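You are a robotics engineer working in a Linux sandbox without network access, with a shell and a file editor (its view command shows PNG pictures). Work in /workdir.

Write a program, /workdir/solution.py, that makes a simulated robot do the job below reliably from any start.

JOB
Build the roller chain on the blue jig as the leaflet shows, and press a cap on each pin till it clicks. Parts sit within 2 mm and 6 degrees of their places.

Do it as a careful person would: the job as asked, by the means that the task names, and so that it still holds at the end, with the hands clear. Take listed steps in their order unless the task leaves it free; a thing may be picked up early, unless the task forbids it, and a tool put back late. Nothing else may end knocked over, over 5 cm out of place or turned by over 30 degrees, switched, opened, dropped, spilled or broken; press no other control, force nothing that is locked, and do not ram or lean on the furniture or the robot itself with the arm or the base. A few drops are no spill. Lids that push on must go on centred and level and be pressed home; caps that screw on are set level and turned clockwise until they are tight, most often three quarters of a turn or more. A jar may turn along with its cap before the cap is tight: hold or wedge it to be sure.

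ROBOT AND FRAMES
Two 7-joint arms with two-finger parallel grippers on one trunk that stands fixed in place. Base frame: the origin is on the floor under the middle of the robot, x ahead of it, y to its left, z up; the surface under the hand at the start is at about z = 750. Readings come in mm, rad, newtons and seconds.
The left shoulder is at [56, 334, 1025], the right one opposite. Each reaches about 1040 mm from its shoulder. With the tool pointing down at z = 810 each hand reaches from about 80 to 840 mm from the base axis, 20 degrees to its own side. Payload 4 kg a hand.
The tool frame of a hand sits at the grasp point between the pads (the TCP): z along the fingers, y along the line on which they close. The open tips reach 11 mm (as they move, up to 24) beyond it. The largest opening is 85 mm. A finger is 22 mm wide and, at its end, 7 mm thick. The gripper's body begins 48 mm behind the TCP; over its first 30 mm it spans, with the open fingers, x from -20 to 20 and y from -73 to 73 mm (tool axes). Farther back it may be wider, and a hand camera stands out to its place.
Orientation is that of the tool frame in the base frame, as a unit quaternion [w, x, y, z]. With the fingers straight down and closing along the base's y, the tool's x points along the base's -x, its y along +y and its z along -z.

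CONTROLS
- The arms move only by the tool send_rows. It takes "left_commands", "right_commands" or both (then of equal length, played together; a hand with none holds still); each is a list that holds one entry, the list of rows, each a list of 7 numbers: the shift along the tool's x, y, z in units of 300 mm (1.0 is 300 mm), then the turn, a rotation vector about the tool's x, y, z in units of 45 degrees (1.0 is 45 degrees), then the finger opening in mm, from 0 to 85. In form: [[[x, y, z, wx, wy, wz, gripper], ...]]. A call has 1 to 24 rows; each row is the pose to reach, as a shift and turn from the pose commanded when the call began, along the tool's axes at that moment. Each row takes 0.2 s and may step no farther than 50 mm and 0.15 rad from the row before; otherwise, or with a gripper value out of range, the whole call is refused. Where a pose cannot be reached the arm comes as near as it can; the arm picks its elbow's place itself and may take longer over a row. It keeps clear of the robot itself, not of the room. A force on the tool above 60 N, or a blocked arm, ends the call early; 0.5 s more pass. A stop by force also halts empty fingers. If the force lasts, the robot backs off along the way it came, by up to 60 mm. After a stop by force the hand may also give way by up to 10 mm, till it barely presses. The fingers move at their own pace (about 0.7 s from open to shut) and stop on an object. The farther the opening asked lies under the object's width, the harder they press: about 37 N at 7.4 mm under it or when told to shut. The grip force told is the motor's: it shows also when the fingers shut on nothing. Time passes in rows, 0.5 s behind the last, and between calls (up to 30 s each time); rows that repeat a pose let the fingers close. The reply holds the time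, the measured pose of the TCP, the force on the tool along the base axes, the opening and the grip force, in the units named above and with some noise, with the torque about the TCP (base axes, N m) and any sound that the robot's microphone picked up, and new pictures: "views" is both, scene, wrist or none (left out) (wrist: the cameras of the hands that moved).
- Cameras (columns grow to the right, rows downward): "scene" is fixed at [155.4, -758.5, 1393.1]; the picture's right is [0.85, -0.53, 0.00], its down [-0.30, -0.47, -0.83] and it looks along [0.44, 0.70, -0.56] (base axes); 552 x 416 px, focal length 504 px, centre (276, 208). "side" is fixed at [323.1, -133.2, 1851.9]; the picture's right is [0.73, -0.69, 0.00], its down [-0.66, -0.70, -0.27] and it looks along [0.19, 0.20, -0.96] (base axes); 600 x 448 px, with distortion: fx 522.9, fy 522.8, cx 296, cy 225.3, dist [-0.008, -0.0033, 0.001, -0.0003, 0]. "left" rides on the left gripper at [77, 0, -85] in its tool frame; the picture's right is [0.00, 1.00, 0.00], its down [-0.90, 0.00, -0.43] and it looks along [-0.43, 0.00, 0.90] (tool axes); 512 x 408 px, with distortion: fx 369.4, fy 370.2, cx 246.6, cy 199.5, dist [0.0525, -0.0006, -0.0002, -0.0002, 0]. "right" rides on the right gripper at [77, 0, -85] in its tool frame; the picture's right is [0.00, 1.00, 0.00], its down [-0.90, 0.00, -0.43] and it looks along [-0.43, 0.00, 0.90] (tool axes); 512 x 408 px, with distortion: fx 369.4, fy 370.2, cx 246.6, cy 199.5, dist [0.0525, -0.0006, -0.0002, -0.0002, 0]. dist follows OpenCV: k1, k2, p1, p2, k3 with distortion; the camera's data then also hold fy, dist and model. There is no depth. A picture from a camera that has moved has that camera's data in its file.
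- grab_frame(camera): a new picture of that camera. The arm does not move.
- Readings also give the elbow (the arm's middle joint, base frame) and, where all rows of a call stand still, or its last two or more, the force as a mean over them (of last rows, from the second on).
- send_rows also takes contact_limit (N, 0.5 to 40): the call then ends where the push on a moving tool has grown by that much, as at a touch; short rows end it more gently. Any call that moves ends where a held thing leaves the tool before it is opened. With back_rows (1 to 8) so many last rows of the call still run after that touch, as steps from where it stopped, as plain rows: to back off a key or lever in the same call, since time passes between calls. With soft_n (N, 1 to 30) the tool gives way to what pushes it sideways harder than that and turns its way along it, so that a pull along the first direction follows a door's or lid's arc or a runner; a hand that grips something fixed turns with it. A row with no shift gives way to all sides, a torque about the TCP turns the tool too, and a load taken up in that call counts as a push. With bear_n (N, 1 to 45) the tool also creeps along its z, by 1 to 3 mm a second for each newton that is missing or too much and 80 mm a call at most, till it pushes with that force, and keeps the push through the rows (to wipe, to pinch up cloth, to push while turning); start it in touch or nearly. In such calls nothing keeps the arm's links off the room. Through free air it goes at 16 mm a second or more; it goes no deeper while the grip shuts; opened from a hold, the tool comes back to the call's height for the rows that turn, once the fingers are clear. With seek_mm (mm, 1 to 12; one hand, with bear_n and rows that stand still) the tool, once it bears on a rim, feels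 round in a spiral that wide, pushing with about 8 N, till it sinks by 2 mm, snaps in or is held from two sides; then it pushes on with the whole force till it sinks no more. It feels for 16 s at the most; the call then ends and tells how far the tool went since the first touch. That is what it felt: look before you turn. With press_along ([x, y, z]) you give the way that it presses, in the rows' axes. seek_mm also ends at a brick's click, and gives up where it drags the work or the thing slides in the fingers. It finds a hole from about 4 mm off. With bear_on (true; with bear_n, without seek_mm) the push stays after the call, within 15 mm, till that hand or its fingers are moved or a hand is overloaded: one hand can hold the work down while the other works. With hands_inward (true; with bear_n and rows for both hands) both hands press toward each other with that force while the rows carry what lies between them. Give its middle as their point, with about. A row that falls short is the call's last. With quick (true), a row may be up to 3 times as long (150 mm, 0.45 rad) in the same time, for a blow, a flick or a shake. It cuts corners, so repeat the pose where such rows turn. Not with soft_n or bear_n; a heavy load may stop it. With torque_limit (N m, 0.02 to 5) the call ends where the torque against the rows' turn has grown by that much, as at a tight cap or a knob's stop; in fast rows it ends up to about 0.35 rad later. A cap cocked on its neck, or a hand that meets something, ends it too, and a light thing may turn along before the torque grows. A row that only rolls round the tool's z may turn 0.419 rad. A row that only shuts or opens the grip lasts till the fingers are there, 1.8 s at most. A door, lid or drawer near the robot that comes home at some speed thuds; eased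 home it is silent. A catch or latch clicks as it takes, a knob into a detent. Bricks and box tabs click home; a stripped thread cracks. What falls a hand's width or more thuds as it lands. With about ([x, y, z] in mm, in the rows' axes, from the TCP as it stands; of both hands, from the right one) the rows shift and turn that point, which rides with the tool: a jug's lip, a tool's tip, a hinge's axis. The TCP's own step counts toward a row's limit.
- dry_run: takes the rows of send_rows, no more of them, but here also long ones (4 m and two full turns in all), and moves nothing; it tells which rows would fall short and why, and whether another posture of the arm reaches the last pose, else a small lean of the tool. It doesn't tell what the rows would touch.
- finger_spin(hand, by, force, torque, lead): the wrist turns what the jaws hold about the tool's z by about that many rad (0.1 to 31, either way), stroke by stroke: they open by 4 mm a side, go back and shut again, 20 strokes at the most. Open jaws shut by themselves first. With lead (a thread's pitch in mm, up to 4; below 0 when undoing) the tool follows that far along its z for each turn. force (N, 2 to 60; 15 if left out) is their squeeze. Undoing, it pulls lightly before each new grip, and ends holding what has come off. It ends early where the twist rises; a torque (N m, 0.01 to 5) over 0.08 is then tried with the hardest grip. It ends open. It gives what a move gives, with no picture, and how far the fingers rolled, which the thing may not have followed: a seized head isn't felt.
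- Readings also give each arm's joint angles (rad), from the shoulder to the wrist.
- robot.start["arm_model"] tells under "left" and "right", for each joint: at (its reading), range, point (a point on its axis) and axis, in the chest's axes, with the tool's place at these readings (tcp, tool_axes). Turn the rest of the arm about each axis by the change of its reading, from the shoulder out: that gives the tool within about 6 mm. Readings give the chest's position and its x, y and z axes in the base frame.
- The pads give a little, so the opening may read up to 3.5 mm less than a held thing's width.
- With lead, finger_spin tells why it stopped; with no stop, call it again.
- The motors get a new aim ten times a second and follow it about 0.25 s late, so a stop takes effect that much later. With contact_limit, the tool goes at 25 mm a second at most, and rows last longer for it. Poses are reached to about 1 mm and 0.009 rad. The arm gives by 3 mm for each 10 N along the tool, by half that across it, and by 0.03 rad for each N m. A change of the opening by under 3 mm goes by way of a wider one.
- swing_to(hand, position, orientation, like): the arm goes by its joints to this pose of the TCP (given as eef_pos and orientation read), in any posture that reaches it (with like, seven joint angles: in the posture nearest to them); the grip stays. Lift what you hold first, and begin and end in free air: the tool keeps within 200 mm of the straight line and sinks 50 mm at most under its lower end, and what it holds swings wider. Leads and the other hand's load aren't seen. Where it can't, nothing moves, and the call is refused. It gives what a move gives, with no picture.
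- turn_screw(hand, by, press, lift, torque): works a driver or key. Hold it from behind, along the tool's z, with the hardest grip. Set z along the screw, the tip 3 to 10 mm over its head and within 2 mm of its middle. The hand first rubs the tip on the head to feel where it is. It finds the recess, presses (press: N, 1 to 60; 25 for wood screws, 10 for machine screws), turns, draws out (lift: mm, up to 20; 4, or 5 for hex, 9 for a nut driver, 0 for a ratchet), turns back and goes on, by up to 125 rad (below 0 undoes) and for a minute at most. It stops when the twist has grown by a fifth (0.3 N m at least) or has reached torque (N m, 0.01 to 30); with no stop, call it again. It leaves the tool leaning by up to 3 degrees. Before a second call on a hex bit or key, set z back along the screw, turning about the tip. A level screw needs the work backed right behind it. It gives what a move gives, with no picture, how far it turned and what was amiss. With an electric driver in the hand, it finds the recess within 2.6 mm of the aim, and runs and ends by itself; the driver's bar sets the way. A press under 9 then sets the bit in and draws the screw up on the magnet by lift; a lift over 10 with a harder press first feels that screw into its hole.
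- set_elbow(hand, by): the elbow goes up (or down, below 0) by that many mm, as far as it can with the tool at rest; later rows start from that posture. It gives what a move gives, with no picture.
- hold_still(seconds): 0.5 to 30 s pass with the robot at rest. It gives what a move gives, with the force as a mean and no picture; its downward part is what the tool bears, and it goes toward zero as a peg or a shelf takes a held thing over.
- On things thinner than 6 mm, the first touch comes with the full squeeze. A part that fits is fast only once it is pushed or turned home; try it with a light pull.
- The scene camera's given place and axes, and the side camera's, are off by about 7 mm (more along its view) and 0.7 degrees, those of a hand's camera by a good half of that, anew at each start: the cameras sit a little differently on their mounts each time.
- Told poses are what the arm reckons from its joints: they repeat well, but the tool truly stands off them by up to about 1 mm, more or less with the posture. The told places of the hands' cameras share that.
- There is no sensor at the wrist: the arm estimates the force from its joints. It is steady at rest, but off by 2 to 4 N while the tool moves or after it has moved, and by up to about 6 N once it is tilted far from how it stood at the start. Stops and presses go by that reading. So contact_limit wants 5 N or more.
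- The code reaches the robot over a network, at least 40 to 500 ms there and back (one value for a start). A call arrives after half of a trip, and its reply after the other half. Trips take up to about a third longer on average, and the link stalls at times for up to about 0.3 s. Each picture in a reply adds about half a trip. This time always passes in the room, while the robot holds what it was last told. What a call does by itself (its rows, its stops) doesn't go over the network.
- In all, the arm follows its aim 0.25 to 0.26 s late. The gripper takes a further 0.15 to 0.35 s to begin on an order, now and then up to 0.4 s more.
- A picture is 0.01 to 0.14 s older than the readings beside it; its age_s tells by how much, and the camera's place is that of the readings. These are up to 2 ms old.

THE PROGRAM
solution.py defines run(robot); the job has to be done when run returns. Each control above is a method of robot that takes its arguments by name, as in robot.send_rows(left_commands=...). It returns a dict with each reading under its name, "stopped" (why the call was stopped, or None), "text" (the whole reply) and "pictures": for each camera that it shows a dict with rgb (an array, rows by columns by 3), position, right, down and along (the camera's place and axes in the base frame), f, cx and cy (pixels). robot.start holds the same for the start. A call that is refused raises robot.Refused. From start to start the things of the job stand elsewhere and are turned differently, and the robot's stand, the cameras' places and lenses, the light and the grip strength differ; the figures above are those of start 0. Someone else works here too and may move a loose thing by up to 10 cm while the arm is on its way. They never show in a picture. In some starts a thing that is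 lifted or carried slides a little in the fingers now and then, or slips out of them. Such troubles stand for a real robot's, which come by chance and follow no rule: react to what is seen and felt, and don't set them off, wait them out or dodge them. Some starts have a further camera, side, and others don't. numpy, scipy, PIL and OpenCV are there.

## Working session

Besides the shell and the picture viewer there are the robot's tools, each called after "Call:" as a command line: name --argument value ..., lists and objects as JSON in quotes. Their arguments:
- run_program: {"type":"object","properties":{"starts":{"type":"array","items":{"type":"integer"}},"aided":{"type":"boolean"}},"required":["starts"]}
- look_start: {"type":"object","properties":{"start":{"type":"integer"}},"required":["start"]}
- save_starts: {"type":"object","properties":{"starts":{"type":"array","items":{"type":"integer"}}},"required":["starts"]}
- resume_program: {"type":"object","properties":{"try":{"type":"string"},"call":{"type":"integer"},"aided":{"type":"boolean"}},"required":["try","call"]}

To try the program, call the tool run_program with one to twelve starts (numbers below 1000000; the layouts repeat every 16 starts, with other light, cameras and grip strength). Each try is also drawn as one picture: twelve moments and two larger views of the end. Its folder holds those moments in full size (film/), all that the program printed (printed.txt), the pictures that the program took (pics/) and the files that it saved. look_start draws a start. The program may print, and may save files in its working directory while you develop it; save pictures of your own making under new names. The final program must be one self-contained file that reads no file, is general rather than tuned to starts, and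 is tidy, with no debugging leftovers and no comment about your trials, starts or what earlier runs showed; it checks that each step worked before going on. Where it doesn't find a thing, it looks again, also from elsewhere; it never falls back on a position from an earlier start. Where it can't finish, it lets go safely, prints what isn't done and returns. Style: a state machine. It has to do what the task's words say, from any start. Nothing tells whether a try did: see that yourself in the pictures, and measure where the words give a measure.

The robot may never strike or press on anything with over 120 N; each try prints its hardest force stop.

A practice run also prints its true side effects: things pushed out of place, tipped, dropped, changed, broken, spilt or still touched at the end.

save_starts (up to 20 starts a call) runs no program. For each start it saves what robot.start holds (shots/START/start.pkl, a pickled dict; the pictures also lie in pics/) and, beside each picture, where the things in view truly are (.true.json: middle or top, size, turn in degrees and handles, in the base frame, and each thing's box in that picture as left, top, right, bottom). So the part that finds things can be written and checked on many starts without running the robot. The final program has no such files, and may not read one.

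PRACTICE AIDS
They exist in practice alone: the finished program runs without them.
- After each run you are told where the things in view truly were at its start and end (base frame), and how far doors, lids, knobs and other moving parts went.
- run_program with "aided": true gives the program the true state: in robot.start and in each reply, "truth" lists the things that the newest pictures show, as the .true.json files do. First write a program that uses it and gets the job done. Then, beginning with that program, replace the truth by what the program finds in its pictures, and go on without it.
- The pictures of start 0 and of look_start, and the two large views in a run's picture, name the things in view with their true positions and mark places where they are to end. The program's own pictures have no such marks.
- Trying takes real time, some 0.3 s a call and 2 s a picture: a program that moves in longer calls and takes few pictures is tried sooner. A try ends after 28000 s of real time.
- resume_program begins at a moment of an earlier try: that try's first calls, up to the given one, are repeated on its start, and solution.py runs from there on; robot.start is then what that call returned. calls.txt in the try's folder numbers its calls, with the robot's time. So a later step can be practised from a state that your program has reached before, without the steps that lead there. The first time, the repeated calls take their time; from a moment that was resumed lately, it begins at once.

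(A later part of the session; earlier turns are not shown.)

View /workdir/pics/a.png

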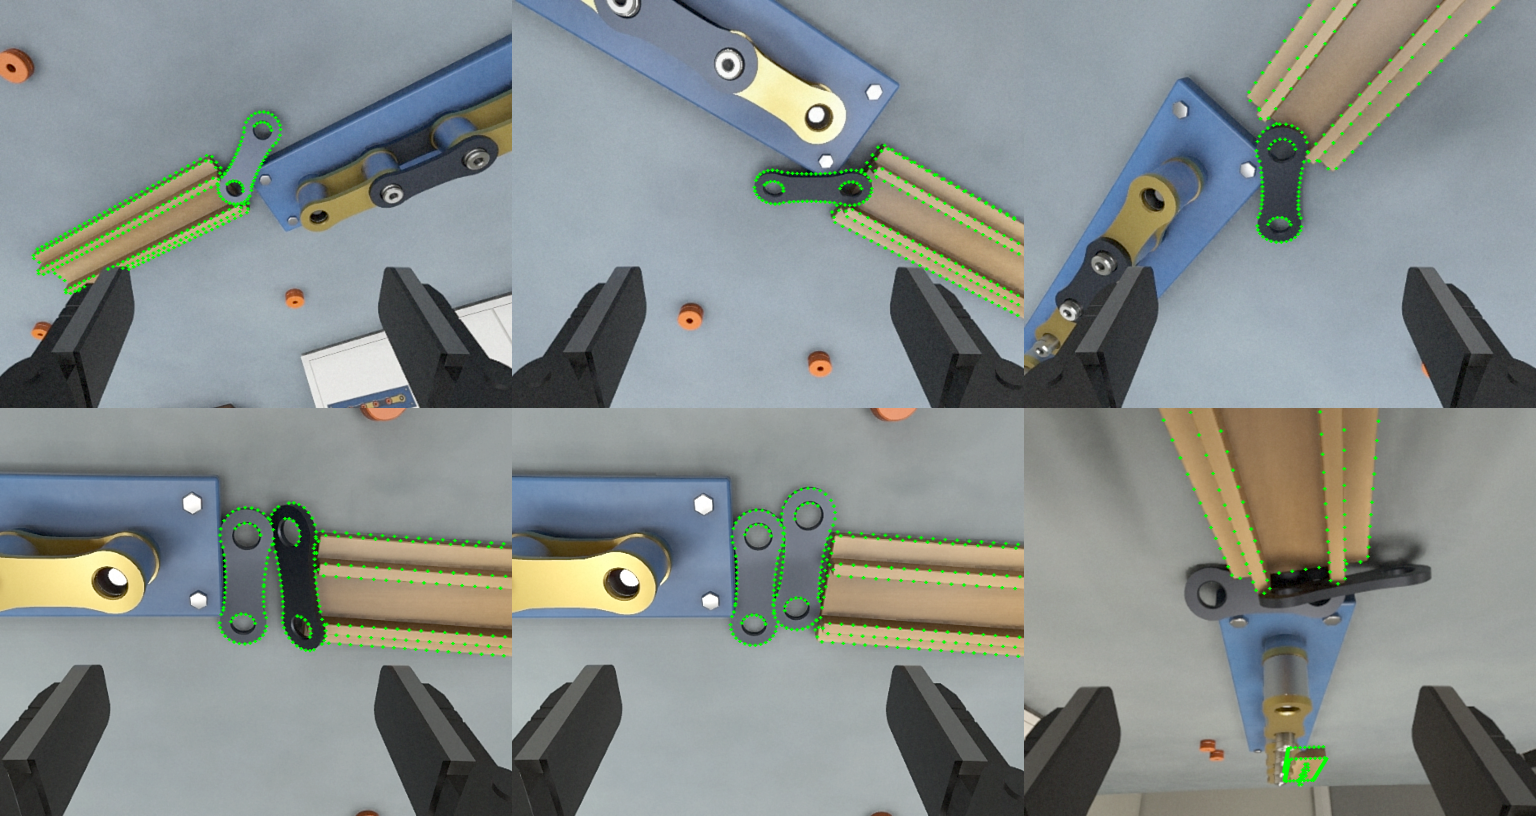

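```bash
cd /workdir/dev; wc -l src/*.py; cat src/a_geometry.py src/b_shapes.py
```

```text
  135 src/a_geometry.py
  153 src/b_shapes.py
  263 src/c_view.py
  366 src/d_scene.py
  161 src/e_hand.py
  244 src/f_plan.py
  400 src/g_job.py
 1722 total
"""Builds the roller chain on the blue jig: pins, outer plates, roller links, outer plates, caps.

Lengths are in mm, angles in rad, and poses in the robot's base frame unless a name says otherwise.
"""
from collections import Counter, namedtuple
from contextlib import suppress
from copy import copy
from functools import cached_property, lru_cache
from itertools import combinations, product
from operator import itemgetter

import cv2
import numpy as np
from scipy.linalg import block_diag
from scipy.optimize import least_squares
from scipy.spatial import ConvexHull
from scipy.spatial.transform import Rotation

# ---------------------------------------------------------------- geometry

X, Y, Z = np.eye(3)
DEG = np.pi / 180
FINGERS_DOWN = np.diag([-1.0, 1.0, -1.0])


def norm(vector):
    return float(np.sqrt(np.dot(vector, vector)))


def unit(vectors):
    return vectors / (np.linalg.norm(vectors, axis=-1, keepdims=True) + 1e-12)


def cross(a, b):
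    return np.array([a[1] * b[2] - a[2] * b[1], a[2] * b[0] - a[0] * b[2], a[0] * b[1] - a[1] * b[0]])


def wrap(angle):
    return (angle + np.pi) % (2 * np.pi) - np.pi


def spin(rotvec):
    return cv2.Rodrigues(np.asarray(rotvec, float))[0]


def trued(rot):
    """The rotation without the rounding errors that products of rotations gather."""
    return 1.5 * rot - 0.5 * rot @ rot.T @ rot


def rotvec_of(rot):
    return Rotation.from_matrix(rot).as_rotvec()


def tool_rot(yaw, lean=0.0, roll=0.0):
    """A tool that points down, leant about its closing axis; a lean below 0 raises the camera."""
    return spin(yaw * Z) @ spin(-lean * Y) @ spin(roll * X) @ FINGERS_DOWN


def tool_angles(rot):
    """Yaw, lean and roll, as tool_rot takes them."""
    m = rot @ FINGERS_DOWN
    return np.array([np.arctan2(m[1, 0], m[0, 0]), np.arcsin(np.clip(m[2, 0], -1, 1)),
                     np.arctan2(m[2, 1], m[2, 2])])


class Pose:
    def __init__(self, pos=(0, 0, 0), rot=np.eye(3)):
        self.pos, self.rot = np.array(pos, float), rot

    def __matmul__(self, other):
        return Pose(self.pos + self.rot @ other.pos, self.rot @ other.rot)

    def __call__(self, points):
        return np.asarray(points) @ self.rot.T + self.pos

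    def local(self, points):
        return (points - self.pos) @ self.rot

    def inverse(self):
        return Pose(-self.pos @ self.rot, self.rot.T)

    def raised(self, height):
        return Pose(self.pos + height * Z, self.rot)

    def nudged(self, twist, pivot=None):
        """Turned about the pivot (or its own origin) by the last three numbers and shifted by the first three."""
        pivot, turn = self.pos if pivot is None else pivot, spin(twist[3:])
        return Pose(pivot + turn @ (self.pos - pivot) + twist[:3], trued(turn @ self.rot))

    def twist_from(self, other):
        return np.r_[self.pos - other.pos, rotvec_of(self.rot @ other.rot.T)]

    def distance(self, other, lever):
        """How far apart the two poses are, with a turn counted at a lever of this length."""
        return norm(self.twist_from(other) * np.repeat([1, lever], 3))


class Solids:
    """A body made of convex pieces, each given by its corners."""

    def __init__(self, pieces):
        self.pieces = [np.array(piece, float) for piece in pieces]
        faces = [np.unique(ConvexHull(piece).equations.round(5), axis=0) for piece in self.pieces]
        most = max(map(len, faces))
        self.faces = np.array([np.resize(face, (most, 4)) for face in faces])
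        self.corners = np.concatenate(self.pieces)
        self.cores = np.concatenate([piece.mean(0) + share * (piece - piece.mean(0))
                                     for piece in self.pieces for share in (0.15, 0.65)])
        self.radius = np.linalg.norm(self.corners, axis=1).max()

    def depths(self, points):
        """How deep each of the points lies in the body; below 0 where it is outside."""
        return -(self.faces[..., :3] @ points.T + self.faces[..., 3:]).max(1).min(0)

    def blocks(self, points, eye):
        """Which of the points the body hides from the eye."""
        normals, offsets = self.faces[..., :3], self.faces[..., 3:]
        at_point = normals @ points.T + offsets
        slope = (normals @ eye)[..., None] + offsets - at_point
        crossing = -at_point / np.where(abs(slope) < 1e-9, 1e-9, slope)
        enter = np.where(slope < 0, crossing, 0).max(1)
        leave = np.where(slope < 0, 1, crossing).min(1)
        return (np.maximum(enter, 0) < np.minimum(leave, 1)).any(0)


def disc(x, low, high, radius):
    angles = np.arange(12) * np.pi / 6
    return [(x + radius * np.cos(a), radius * np.sin(a), z) for a in angles for z in (low, high)]


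def box(xs, ys, zs):
    return list(product(xs, ys, zs))


# ---------------------------------------------------------------- what the parts look like

TABLE = 750.0
PITCH = 50.0
SPIKE_HEIGHT, POST_HEIGHT, RAIL_HEIGHT = 20.0, 32.0, 10.0


def circle(x, y, radius, count):
    angles = (np.arange(count) + 0.5) * 2 * np.pi / count
    outward = np.c_[np.cos(angles), np.sin(angles)]
    return [x, y] + radius * outward, outward


def rectangle(half_x, half_y, step, y=0.0):
    xs, ys = (np.linspace(-half, half, 2 * round(2 * half / step) + 1)[1::2] for half in (half_x, half_y))
    sides = [(x, y + s * half_y, 0, s) for s in (1, -1) for x in xs]
    sides += [(s * half_x, y + along, s, 0) for s in (1, -1) for along in ys]
    return np.hsplit(np.array(sides), 2)


def side_plate():
    """The outline of a chain plate: two round ends and a waist."""
    ends, outward = circle(PITCH / 2, 0, 12.9, 26)
    keep = outward[:, 0] > -0.5
    x = np.linspace(-15, 15, 11)
    waist = np.c_[x, 9.9 + 0.004 * x ** 2], unit(np.c_[-0.008 * x, np.ones(len(x))])
    half = np.r_[ends[keep], waist[0]], np.r_[outward[keep], waist[1]]
    return np.r_[half[0], -half[0]], np.r_[half[1], -half[1]]


# How red, green and blue change across an edge, going away from the material.
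ANY, LIGHTER, DARKER, REDDER = (0, 0, 0), (1, 1, 1), (-1, -1, -1), (1, 0, 0)
LESS_ORANGE, LESS_YELLOW = (-1, 0.5, 0.5), (-0.5, -0.5, 1)


def rim(outline, z, face, change=ANY, crease=0.0, hole=False):
    """The edge where a wall meets a flat face that looks up (1) or down (-1).

    Its weight is 1 against the background, and crease where both surfaces show.
    """
    points, outward = outline
    count = len(points)
    return (np.c_[points, np.full(count, z)], np.c_[outward, np.zeros(count)] * (-1 if hole else 1),
            np.full(count, face), np.tile(change, (count, 1)), np.full(count, crease), np.full(count, hole))


class Shape:
    """A part: its rims, its round walls (x, from z, to z, radius, points a side, change) and its solid pieces."""

    def __init__(self, name, tint, rims, tubes, pieces):
        self.name, self.tint, self.tubes, self.solids = name, tint, tubes, Solids(pieces)
        self.points, self.walls, self.faces, self.changes, self.creases, self.holes = map(np.concatenate, zip(*rims))
        self.height = np.ptp(self.solids.corners[:, 2])

    def edges(self, eye):
        """The edges that show from eye: points, tangents, outward directions, colour changes and weights."""
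        sight = eye - self.points
        face, wall = self.faces * sight[:, 2] > 0, (self.walls * sight).sum(1) > 0
        weights = np.where(face & wall, self.creases, np.where(self.holes, face, face | wall))
        lifted = self.faces[:, None] * Z
        parts = [(self.points, np.cross(Z, self.walls), np.where(face[:, None], self.walls, lifted),
                  self.changes * (self.holes | (face != wall))[:, None], weights,
                  self.points + 0.4 * self.walls + np.where(self.holes[:, None], 1.2, 0.4) * lifted)]
        for x, low, high, radius, count, change in self.tubes:
            spread = np.arccos(min(1.0, radius / np.hypot(eye[0] - x, eye[1])))
            angles = np.arctan2(eye[1], eye[0] - x) + np.repeat([spread, -spread], count)
            outward = np.c_[np.cos(angles), np.sin(angles), 0 * angles]
            points = x * X + radius * outward + np.outer(np.tile(np.linspace(low, high, count), 2), Z)
            parts.append((points, 0 * points + Z, outward, 0 * points + change, np.ones(2 * count),
                          points + 0.4 * outward))
        *columns, probes = map(np.concatenate, zip(*parts))
        shown = np.flatnonzero(columns[4] > 0)
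        shown = shown[~self.solids.blocks(probes[shown], eye)]
        return [column[shown] for column in columns]


def plate_pieces(low, high):
    return [disc(-PITCH / 2, low, high, 12.9), disc(PITCH / 2, low, high, 12.9),
            box((-PITCH / 2, PITCH / 2), (-9.8, 9.8), (low, high))]


ENDS = (-PITCH / 2, PITCH / 2)
SPIKES = PITCH * np.array([-1.5, -0.5, 0.5, 1.5])
POSTS = PITCH * np.array([-2.5, 2.5])
STAND_SPIKES = 45 * np.array([-1.5, -0.5, 0.5, 1.5])

PIN = Shape(
    "pin", "steel",
    [rim(circle(0, 0, 5.3, 18), 23.9, 1, crease=0.5), rim(circle(0, 0, 2.45, 10), 24, 1, DARKER, 1, hole=True),
     rim(circle(0, 0, 9, 24), -20, 1, LIGHTER), rim(circle(0, 0, 9, 24), -21, -1, LIGHTER),
     rim(circle(0, 0, 5.6, 12), -23.8, -1, crease=0.5), rim(circle(0, 0, 2.45, 10), -24, -1, DARKER, 1, hole=True)],
    [(0, -17, 19, 5.9, 7, LIGHTER)],
    [disc(0, -24, 24, 5.9), disc(0, -21, -20, 9)])
CAP = Shape(
    "cap", "orange",
    [rim(circle(0, 0, 9.4, 28), 5 * s, s, LESS_ORANGE, 0.6) for s in (1, -1)]
    + [rim(circle(0, 0, 2.45, 12), 5, 1, crease=1, hole=True), rim(circle(0, 0, 6.4, 16), -5, -1, DARKER, 1, hole=True)],
    [(0, -3, 3, 9.3, 3, LESS_ORANGE)],
    [disc(0, -5, 5, 9.4)])
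PLATE = Shape(
    "plate", "slate",
    [rim(side_plate(), 2 * s, s) for s in (1, -1)]
    + [rim(circle(x, 0, 6.75, 16), 2 * s, s, hole=True) for s in (1, -1) for x in ENDS],
    [], plate_pieces(-2, 2))
LINK = Shape(
    "link", "yellow",
    [rim(side_plate(), z * s, face * s, LESS_YELLOW, 0.7) for s in (1, -1) for z, face in ((15.3, 1), (11.3, -1))]
    + [rim(circle(x, 0, 6.4, 16), 14.5 * s, s, DARKER, 1, hole=True) for s in (1, -1) for x in ENDS],
    [], plate_pieces(11.3, 15.3) + plate_pieces(-15.3, -11.3) + [disc(x, -11.3, 11.3, 11) for x in ENDS])
JIG = Shape(
    "jig", "blue",
    [rim(rectangle(164.8, 34.7, 5.5), z, face, REDDER) for z, face in ((-0.3, 1), (-10.8, -1))]
    + [rim(circle(x, 0, 10.9, 24), 9, 1, crease=1) for x in POSTS]
    + [rim(circle(x, y, 4.15, 8), 3.4, 1, crease=1) for x in (-153, 153) for y in (-24, 24)],
    [(x, 2, 14, 2.2, 5, ANY) for x in SPIKES],
    [box((-164.5, 164.5), (-34.5, 34.5), (-12, 0))] + [disc(x, 0, SPIKE_HEIGHT, 2.2) for x in SPIKES]
    + [disc(x, 0, z, radius) for x in POSTS for z, radius in ((9, 10.9), (POST_HEIGHT, 5.8))])
STAND = Shape(
    "pin stand", "wood",
    [rim(rectangle(95, 25, 6), z, face, LESS_ORANGE, 0.5) for z, face in ((0, 1), (-14, -1))],
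    [(x, 2, 10, 2, 3, ANY) for x in STAND_SPIKES],
    [box((-95, 95), (-25, 25), (-14, 0))] + [disc(x, 0, 12, 2) for x in STAND_SPIKES])
REST = Shape(
    "plate rest", "wood",
    [rim(rectangle(100, 30, 6), z, face, LESS_ORANGE, 0.5) for z, face in ((0, 1), (-8, -1))]
    + [rim(rectangle(100, 3, 6, y), RAIL_HEIGHT, 1, crease=1) for y in (-16, 16)],
    [], [box((-100, 100), (-30, 30), (-8, 0))] + [box((-100, 100), (y - 3, y + 3), (0, RAIL_HEIGHT)) for y in (-16, 16)])


class Thing:
    def __init__(self, shape, pose):
        self.shape, self.pose, self.credit = shape, pose, None


# ---------------------------------------------------------------- what the gripper looks like

def tip_reach(opening):
    """How far the finger tips stand beyond the TCP: they swing on 57.5 mm links."""
    return np.sqrt(57.5 ** 2 - (opening / 2 - 5.7) ** 2) - 33


@lru_cache(maxsize=None)
def finger_solids(opening):
    """Both fingers in the tool frame: the pads, the links behind them and the knuckles."""
    inner, tip = opening / 2, tip_reach(opening)
    pad = box((-11, 11), (0, 7.5), (-38, -4)) + box((-7.5, 7.5), (0, 7.5), [0])
    follower = box((-8, 8), (5, 10.5), [-9]) + box((-9, 9), (5, 14), [-20]) + box((-9, 9), (5, 20), [-50])
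    knuckle = box((-20, 20), (1, 17), (-38, -46)) + box((-20, 20), (6 - inner, 28 - inner), [-75 - tip])
    driver = box((-12, 12), (6, 30), (-36, -46)) + box((-12, 12), (20 - inner, 72 - inner), [-62 - tip])
    return Solids([(np.array(piece) + [0, inner, tip]) * [1, side, 1]
                   for piece in (pad, follower, knuckle, driver) for side in (1, -1)])
```

```bash
cd /workdir/dev; cat src/c_view.py
```

```text
# ---------------------------------------------------------------- pictures, and fitting shapes to them

class View:
    """A picture from a hand's camera, with the hand as it stood, the camera's mount and its colour for the table."""

    def __init__(self, picture, tool, opening, mount, grey):
        self.picture, self.tool, self.opening, self.grey = picture, tool, opening, grey
        self.rgb, self.camera, self.fingers = picture["rgb"], tool @ mount, finger_solids(round(opening))
        self.focal = np.array([picture["f"], picture.get("fy", picture["f"])])
        self.centre = np.array([picture["cx"], picture["cy"]])
        self.distortion = np.array(picture.get("dist", np.zeros(5)), float)
        self.size = np.array(self.rgb.shape[1::-1])

    def project(self, points):
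        local = self.camera.local(points)
        flat = np.clip(local[..., :2] / np.maximum(local[..., 2:], 1.0), -3, 3)
        x, y = flat[..., 0], flat[..., 1]
        r2 = np.minimum(x * x + y * y, 1.0)
        k1, k2, p1, p2, k3 = self.distortion
        radial = 1 + r2 * (k1 + r2 * (k2 + r2 * k3))
        return self.centre + self.focal * np.stack([x * radial + 2 * p1 * x * y + p2 * (r2 + 2 * x * x),
                                                    y * radial + 2 * p2 * x * y + p1 * (r2 + 2 * y * y)], -1)

    def locate(self, pixels, height):
        """Where the rays through these pixels come down to that height."""
        matrix = np.r_[np.c_[np.diag(self.focal), self.centre], [Z]]
        flat = cv2.undistortPoints(np.array(pixels, float).reshape(-1, 1, 2), matrix, self.distortion)[:, 0]
        rays = np.c_[flat, np.ones(len(flat))] @ self.camera.rot.T
        return self.camera.pos + rays * ((height - self.camera.pos[2]) / np.minimum(rays[:, 2:], -0.05))

    def shows(self, pixels, margin=3):
        return ((pixels > margin) & (pixels < self.size - 1 - margin)).all(-1)

    def scale(self, point):
        """Pixels to a mm at that point."""
        return self.focal[0] / max(self.camera.local(point)[2], 30.0)

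    def looks_down_on(self, point):
        """Whether the point is in the picture, and seen steeply enough to judge a part there."""
        sight = self.camera.pos - point
        return self.shows(self.project(point), -20) and 0.6 * norm(sight) < sight[2]

    def outline_mask(self, solids, pose, grow=0):
        mask = np.zeros(self.rgb.shape[:2], np.uint8)
        for piece in solids.pieces:
            hull = cv2.convexHull(self.project(pose(piece)).round().astype(np.int32))
            cv2.fillConvexPoly(mask, hull, 1)
            if grow:
                cv2.polylines(mask, [hull], True, 1, 2 * grow)
        return mask > 0

    @cached_property
    def finger_mask(self):
        return self.outline_mask(self.fingers, self.tool, 3)

    def tone(self):
        """The smoothed picture's colours as multiples of the table's."""
        return cv2.GaussianBlur(self.rgb / np.float32(self.grey), (0, 0), 0.7)

    @cached_property
    def light(self):
        """The picture with its shadows lifted, for finding edges."""
        return 100 * (self.tone() + 0.04) ** 0.6

    def slopes(self):
        """How strongly the picture changes along each of eight directions."""
        dx, dy = (cv2.Sobel(self.light, -1, *order, scale=0.125) for order in ((1, 0), (0, 1)))
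        return np.array([np.linalg.norm(dx * np.float32(np.cos(a)) + dy * np.float32(np.sin(a)), axis=2)
                         for a in np.arange(8) * np.pi / 8])

    @cached_property
    def specks(self):
        """How much darker than its surroundings each thin feature is, as a share of their brightness."""
        brightness = self.tone().mean(2) + 0.04
        kernel = round_kernel(1 + 2.5 * self.scale(self.locate(self.centre, TABLE)[0]))
        return (1 - brightness / cv2.morphologyEx(brightness, cv2.MORPH_CLOSE, kernel)) * ~self.finger_mask

    @cached_property
    def tints(self):
        """Masks of the colours that tell the things apart."""
        red, green, blue = cv2.split(np.log(cv2.GaussianBlur(self.tone(), (0, 0), 1.0) + 0.03))
        warm, yellow = red - green, green - blue
        glare = (self.rgb[..., 0] > 242) & (warm + yellow > 0.1)
        masks = {"blue": warm + yellow < -0.32,
                 "orange": (warm > 0.45) & (yellow > 0.1) | glare & (warm > 0.15),
                 "yellow": ((yellow > 0.3) | glare) & (yellow > 1.95 * warm),
                 "wood": (warm > 0.17) & (warm < 0.45) & (yellow > 0.7 * warm) & (yellow < 1.8 * warm),
                 "slate": (abs(warm) < 0.15) & (yellow > -0.3) & (yellow + 0.15 * green < -0.08),
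                 "steel": cv2.dilate(self.slopes().max(0), np.ones((7, 7))) > 5,
                 "table": (abs(warm) < 0.1) & (abs(yellow) < 0.12) & (green > -1.0) & (green < 0.35)}
        return {name: mask & ~self.finger_mask for name, mask in masks.items()}


def round_kernel(radius):
    return cv2.getStructuringElement(cv2.MORPH_ELLIPSE, (2 * round(radius) + 1,) * 2)


def sample(image, pixels):
    flat = pixels.reshape(len(pixels), -1, 2).astype(np.float32)
    values = cv2.remap(image, flat, None, cv2.INTER_LINEAR, borderMode=cv2.BORDER_REPLICATE)
    return values.reshape(pixels.shape[:-1] + image.shape[2:])


class Outline:
    """The edges that a thing shows in a view, where neither the fingers nor other things hide them."""

    def __init__(self, view, thing, others=()):
        eye, pose = view.camera.pos, thing.pose
        points, tangents, normals, changes, weights = thing.shape.edges(pose.local(eye))
        points, tangents, normals = pose(points), tangents @ pose.rot.T, normals @ pose.rot.T
        pixels = view.project(points)
        along = unit(view.project(points + 0.2 * tangents) - pixels)
        across = along[:, ::-1] * [1, -1]
        across *= np.sign((across * (view.project(points + 0.2 * normals) - pixels)).sum(1, keepdims=True) + 1e-9)
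        probes = points + 0.3 * normals
        shown = view.shows(pixels) & ~view.fingers.blocks(view.tool.local(probes), view.tool.local(eye))
        sight = unit(pose.pos - eye)
        for other in others:
            offset = other.pose.pos - eye
            aside = norm(offset - sight * (offset @ sight))
            if other is not thing and aside < thing.shape.solids.radius + other.shape.solids.radius:
                shown &= ~other.shape.solids.blocks(other.pose.local(probes), other.pose.local(eye))
        self.view, self.share = view, weights[shown].sum() / (weights.sum() + 1e-9)
        self.points, self.pixels, self.along, self.across, self.changes, self.weights = (
            column[shown] for column in (points, pixels, along, across, changes, weights))

    def edge_offsets(self, window):
        """For each point: how many pixels outward the best edge within the window lies, and its strength."""
        steps = np.arange(-window - 1, window + 1.1, 0.5)
        grid = (self.pixels[:, None, None] + steps[:, None, None] * self.across[:, None, None]
                + np.array([-1.0, 0.0, 1.0])[:, None] * self.along[:, None, None])
        patch = sample(self.view.light, grid)
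        profile = patch.mean(2)
        change = profile[:, 2:] - profile[:, :-2]
        slope, expected = np.linalg.norm(change, axis=-1), (change[:, 1:-1] * self.changes[:, None]).sum(-1) >= 0
        askew = np.linalg.norm(patch[:, 2:-2, 2] - patch[:, 2:-2, 0], axis=-1) / 2
        before, here, after, steps = slope[:, :-2], slope[:, 1:-1], slope[:, 2:], steps[2:-2]
        strength = np.where(expected & (here >= before) & (here > after), np.maximum(here - askew, 0), 0)
        best = np.arange(len(here)), (np.sqrt(strength) * np.exp(-0.5 * (steps / window) ** 2)).argmax(1)
        vertex = 0.25 * (before - after) / np.minimum(before - 2 * here + after, -1e-6)
        return steps[best[1]] + np.clip(vertex[best], -0.25, 0.25), strength[best]

    def equations(self, origin, window):
        """How each edge point moves with a twist about origin, how far it should move, and its weight."""
        offsets, strength = self.edge_offsets(window)
        moved = self.view.project(self.points[:, None] + 0.1 * np.eye(3)) - self.pixels[:, None]
        shift = (moved * self.across[:, None]).sum(-1) / 0.1
        weights = self.weights * strength ** 2 / (strength ** 2 + 3.0 ** 2)
        return np.c_[shift, np.cross(self.points - origin, shift)], offsets, weights

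    def agreement(self):
        """From 0 to 1: how much of the outline lies on clear edges of the picture."""
        if len(self.points) < 8:
            return 0.0
        offsets, strength = self.edge_offsets(2)
        tolerance = 0.55 + 0.15 * self.view.scale(self.points.mean(0))
        votes = strength / (strength + 2.0) * np.exp(-0.5 * (offsets / tolerance) ** 2)
        return float(votes @ self.weights / self.weights.sum())


def stiffness(shifts, turns, axes=np.eye(3)):
    """The weight of a prior that allows these shifts (mm) and turns (degrees) along and about the axes."""
    frame = np.kron(np.eye(2), axes)
    return frame @ np.diag(np.r_[shifts, DEG * np.array(turns)] ** -2.0) @ frame.T


def fit(views, things, prior, windows, others=(), anchor=None):
    """Moves the things, as one body, onto the edges in the views. Returns the weight of the result.

    A seventh unknown takes up how far blur moves all edges outward, which would else pass for distance.
    """
    anchor = anchor or things[0].pose
    weight = prior = block_diag(prior, 0.4 ** -2)
    for window in windows:
        body = things[0].pose
        outlines = [Outline(view, thing, [*things, *others]) for view in views for thing in things]
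        rows = [outline.equations(body.pos, window) for outline in outlines if len(outline.points)]
        if not rows:
            break
        jacobian, offsets, weights = map(np.concatenate, zip(*rows))
        jacobian = np.c_[jacobian, np.ones(len(offsets))]
        drift, twist = np.r_[body.twist_from(anchor), 0], np.zeros(7)
        for spread in np.geomspace(window, 0.2 + 0.15 * window, 5):
            robust = weights / (1 + ((offsets - jacobian @ twist) / spread) ** 2) / 0.7 ** 2
            weight = (jacobian.T * robust) @ jacobian + prior
            twist = np.linalg.solve(weight, (jacobian.T * robust) @ offsets - prior @ drift)
        for thing in things:
            thing.pose = thing.pose.nudged(twist[:6], body.pos)
    return np.linalg.inv(np.linalg.inv(weight)[:6, :6])


# ---------------------------------------------------------------- the jig, and calibrating the cameras on it

def table_grey(views):
    """A camera's colour for the table, from where its views show the table in front of the robot."""
    spots = np.array(box(np.arange(300, 650, 7.0), np.arange(-350, 350, 7.0), [TABLE]))
    colours = []
    for view in views:
        pixels = view.project(spots)
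        columns, rows = pixels[view.shows(pixels)].astype(int).T
        colours.append(view.rgb[rows, columns][~view.finger_mask[rows, columns]])
    return np.maximum(np.median(np.concatenate(colours), axis=0), 1)


def patches(views, shape):
    """Poses for a board of this shape: the patches of its colour and size in the views."""
    length, width = np.ptp(shape.solids.corners[:, :2], axis=0)
    votes = np.zeros((550, 800), np.uint8)
    for view in views:
        mask = cv2.morphologyEx(view.tints[shape.tint].astype(np.uint8), cv2.MORPH_OPEN, np.ones((5, 5)))
        if mask.any():
            cells = (view.locate(np.argwhere(mask)[:, ::-1], TABLE + 10)[:, :2] / 2 + [0, 400]).astype(int)
            votes[tuple(cells[((cells >= 0) & (cells < votes.shape)).all(1)].T)] = 1
    count, labels = cv2.connectedComponents(cv2.dilate(votes, round_kernel(10)))
    for label in range(1, count):
        cells = np.argwhere((labels == label) & (votes > 0))
        middle, sides, angle = cv2.minAreaRect((cells * 2 - [-1, 799]).astype(np.float32))
        if -45 < max(sides) - length < 50 and -20 < min(sides) - width < 40:
            yaw = (angle * DEG + (sides[0] < sides[1]) * np.pi / 2) % np.pi
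            yield Pose([*middle, TABLE - shape.solids.corners[:, 2].min()], spin(yaw * Z))


def fit_to_patch(views, board, prior):
    """Moves a board onto the patch of its colour, from up to a few cm away."""
    views = [copy(view) for view in views]
    for view in views:
        patch = cv2.GaussianBlur(view.tints[board.shape.tint] * np.float32(-50), (0, 0), 1.5)
        view.light = patch[..., None] * np.float32(board.shape.changes[0])
    fit(views, [board], prior, (30, 20, 10, 5))


def sight_jig(view, guess):
    """The jig's pose in the camera's frame and the weight of that measure, or None where it shows badly."""
    jig = Thing(JIG, guess)
    if Outline(view, jig).share < 0.3:
        return None
    fit_to_patch([view], jig, stiffness([10, 10, 10], [0.5, 0.5, 2]))
    weight = fit([view], [jig], stiffness([10, 10, 10], [1, 1, 2]), (4, 3, 2, 2))
    if Outline(view, jig).agreement() < 0.45:
        return None
    arm_error = np.linalg.inv(stiffness([0.7, 0.7, 0.7], [0.12, 0.12, 0.12]))
    return view.camera.inverse() @ jig.pose, np.linalg.cholesky(np.linalg.inv(np.linalg.inv(weight) + arm_error)).T


def calibrate(views_by_hand, mounts, guess):
    """The cameras' true mounts and the jig's pose, which together explain all views of the jig."""
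    sightings = [(hand, view.tool, *seen) for hand, views in enumerate(views_by_hand) for view in views
                 for seen in [sight_jig(view, guess)] if seen]
    looseness = np.r_[np.tile([5, 5, 8, 0.01, 0.01, 0.01], 2), 50, 50, 0.2]

    def unpack(x):
        return ([mount @ Pose().nudged(x[6 * k:6 * k + 6]) for k, mount in enumerate(mounts)],
                guess.nudged(np.r_[x[12:14], 0, 0, 0, x[14]]))

    def residuals(x):
        cameras, pose = unpack(x)
        return np.concatenate([root @ (tool @ cameras[hand] @ seen).twist_from(pose)
                               for hand, tool, seen, root in sightings] + [x / looseness])

    solution = least_squares(residuals, np.zeros(15), x_scale=looseness, loss="soft_l1", f_scale=2)
    return *unpack(solution.x), [sum(hand == k for hand, *_ in sightings) for k in range(2)]
```

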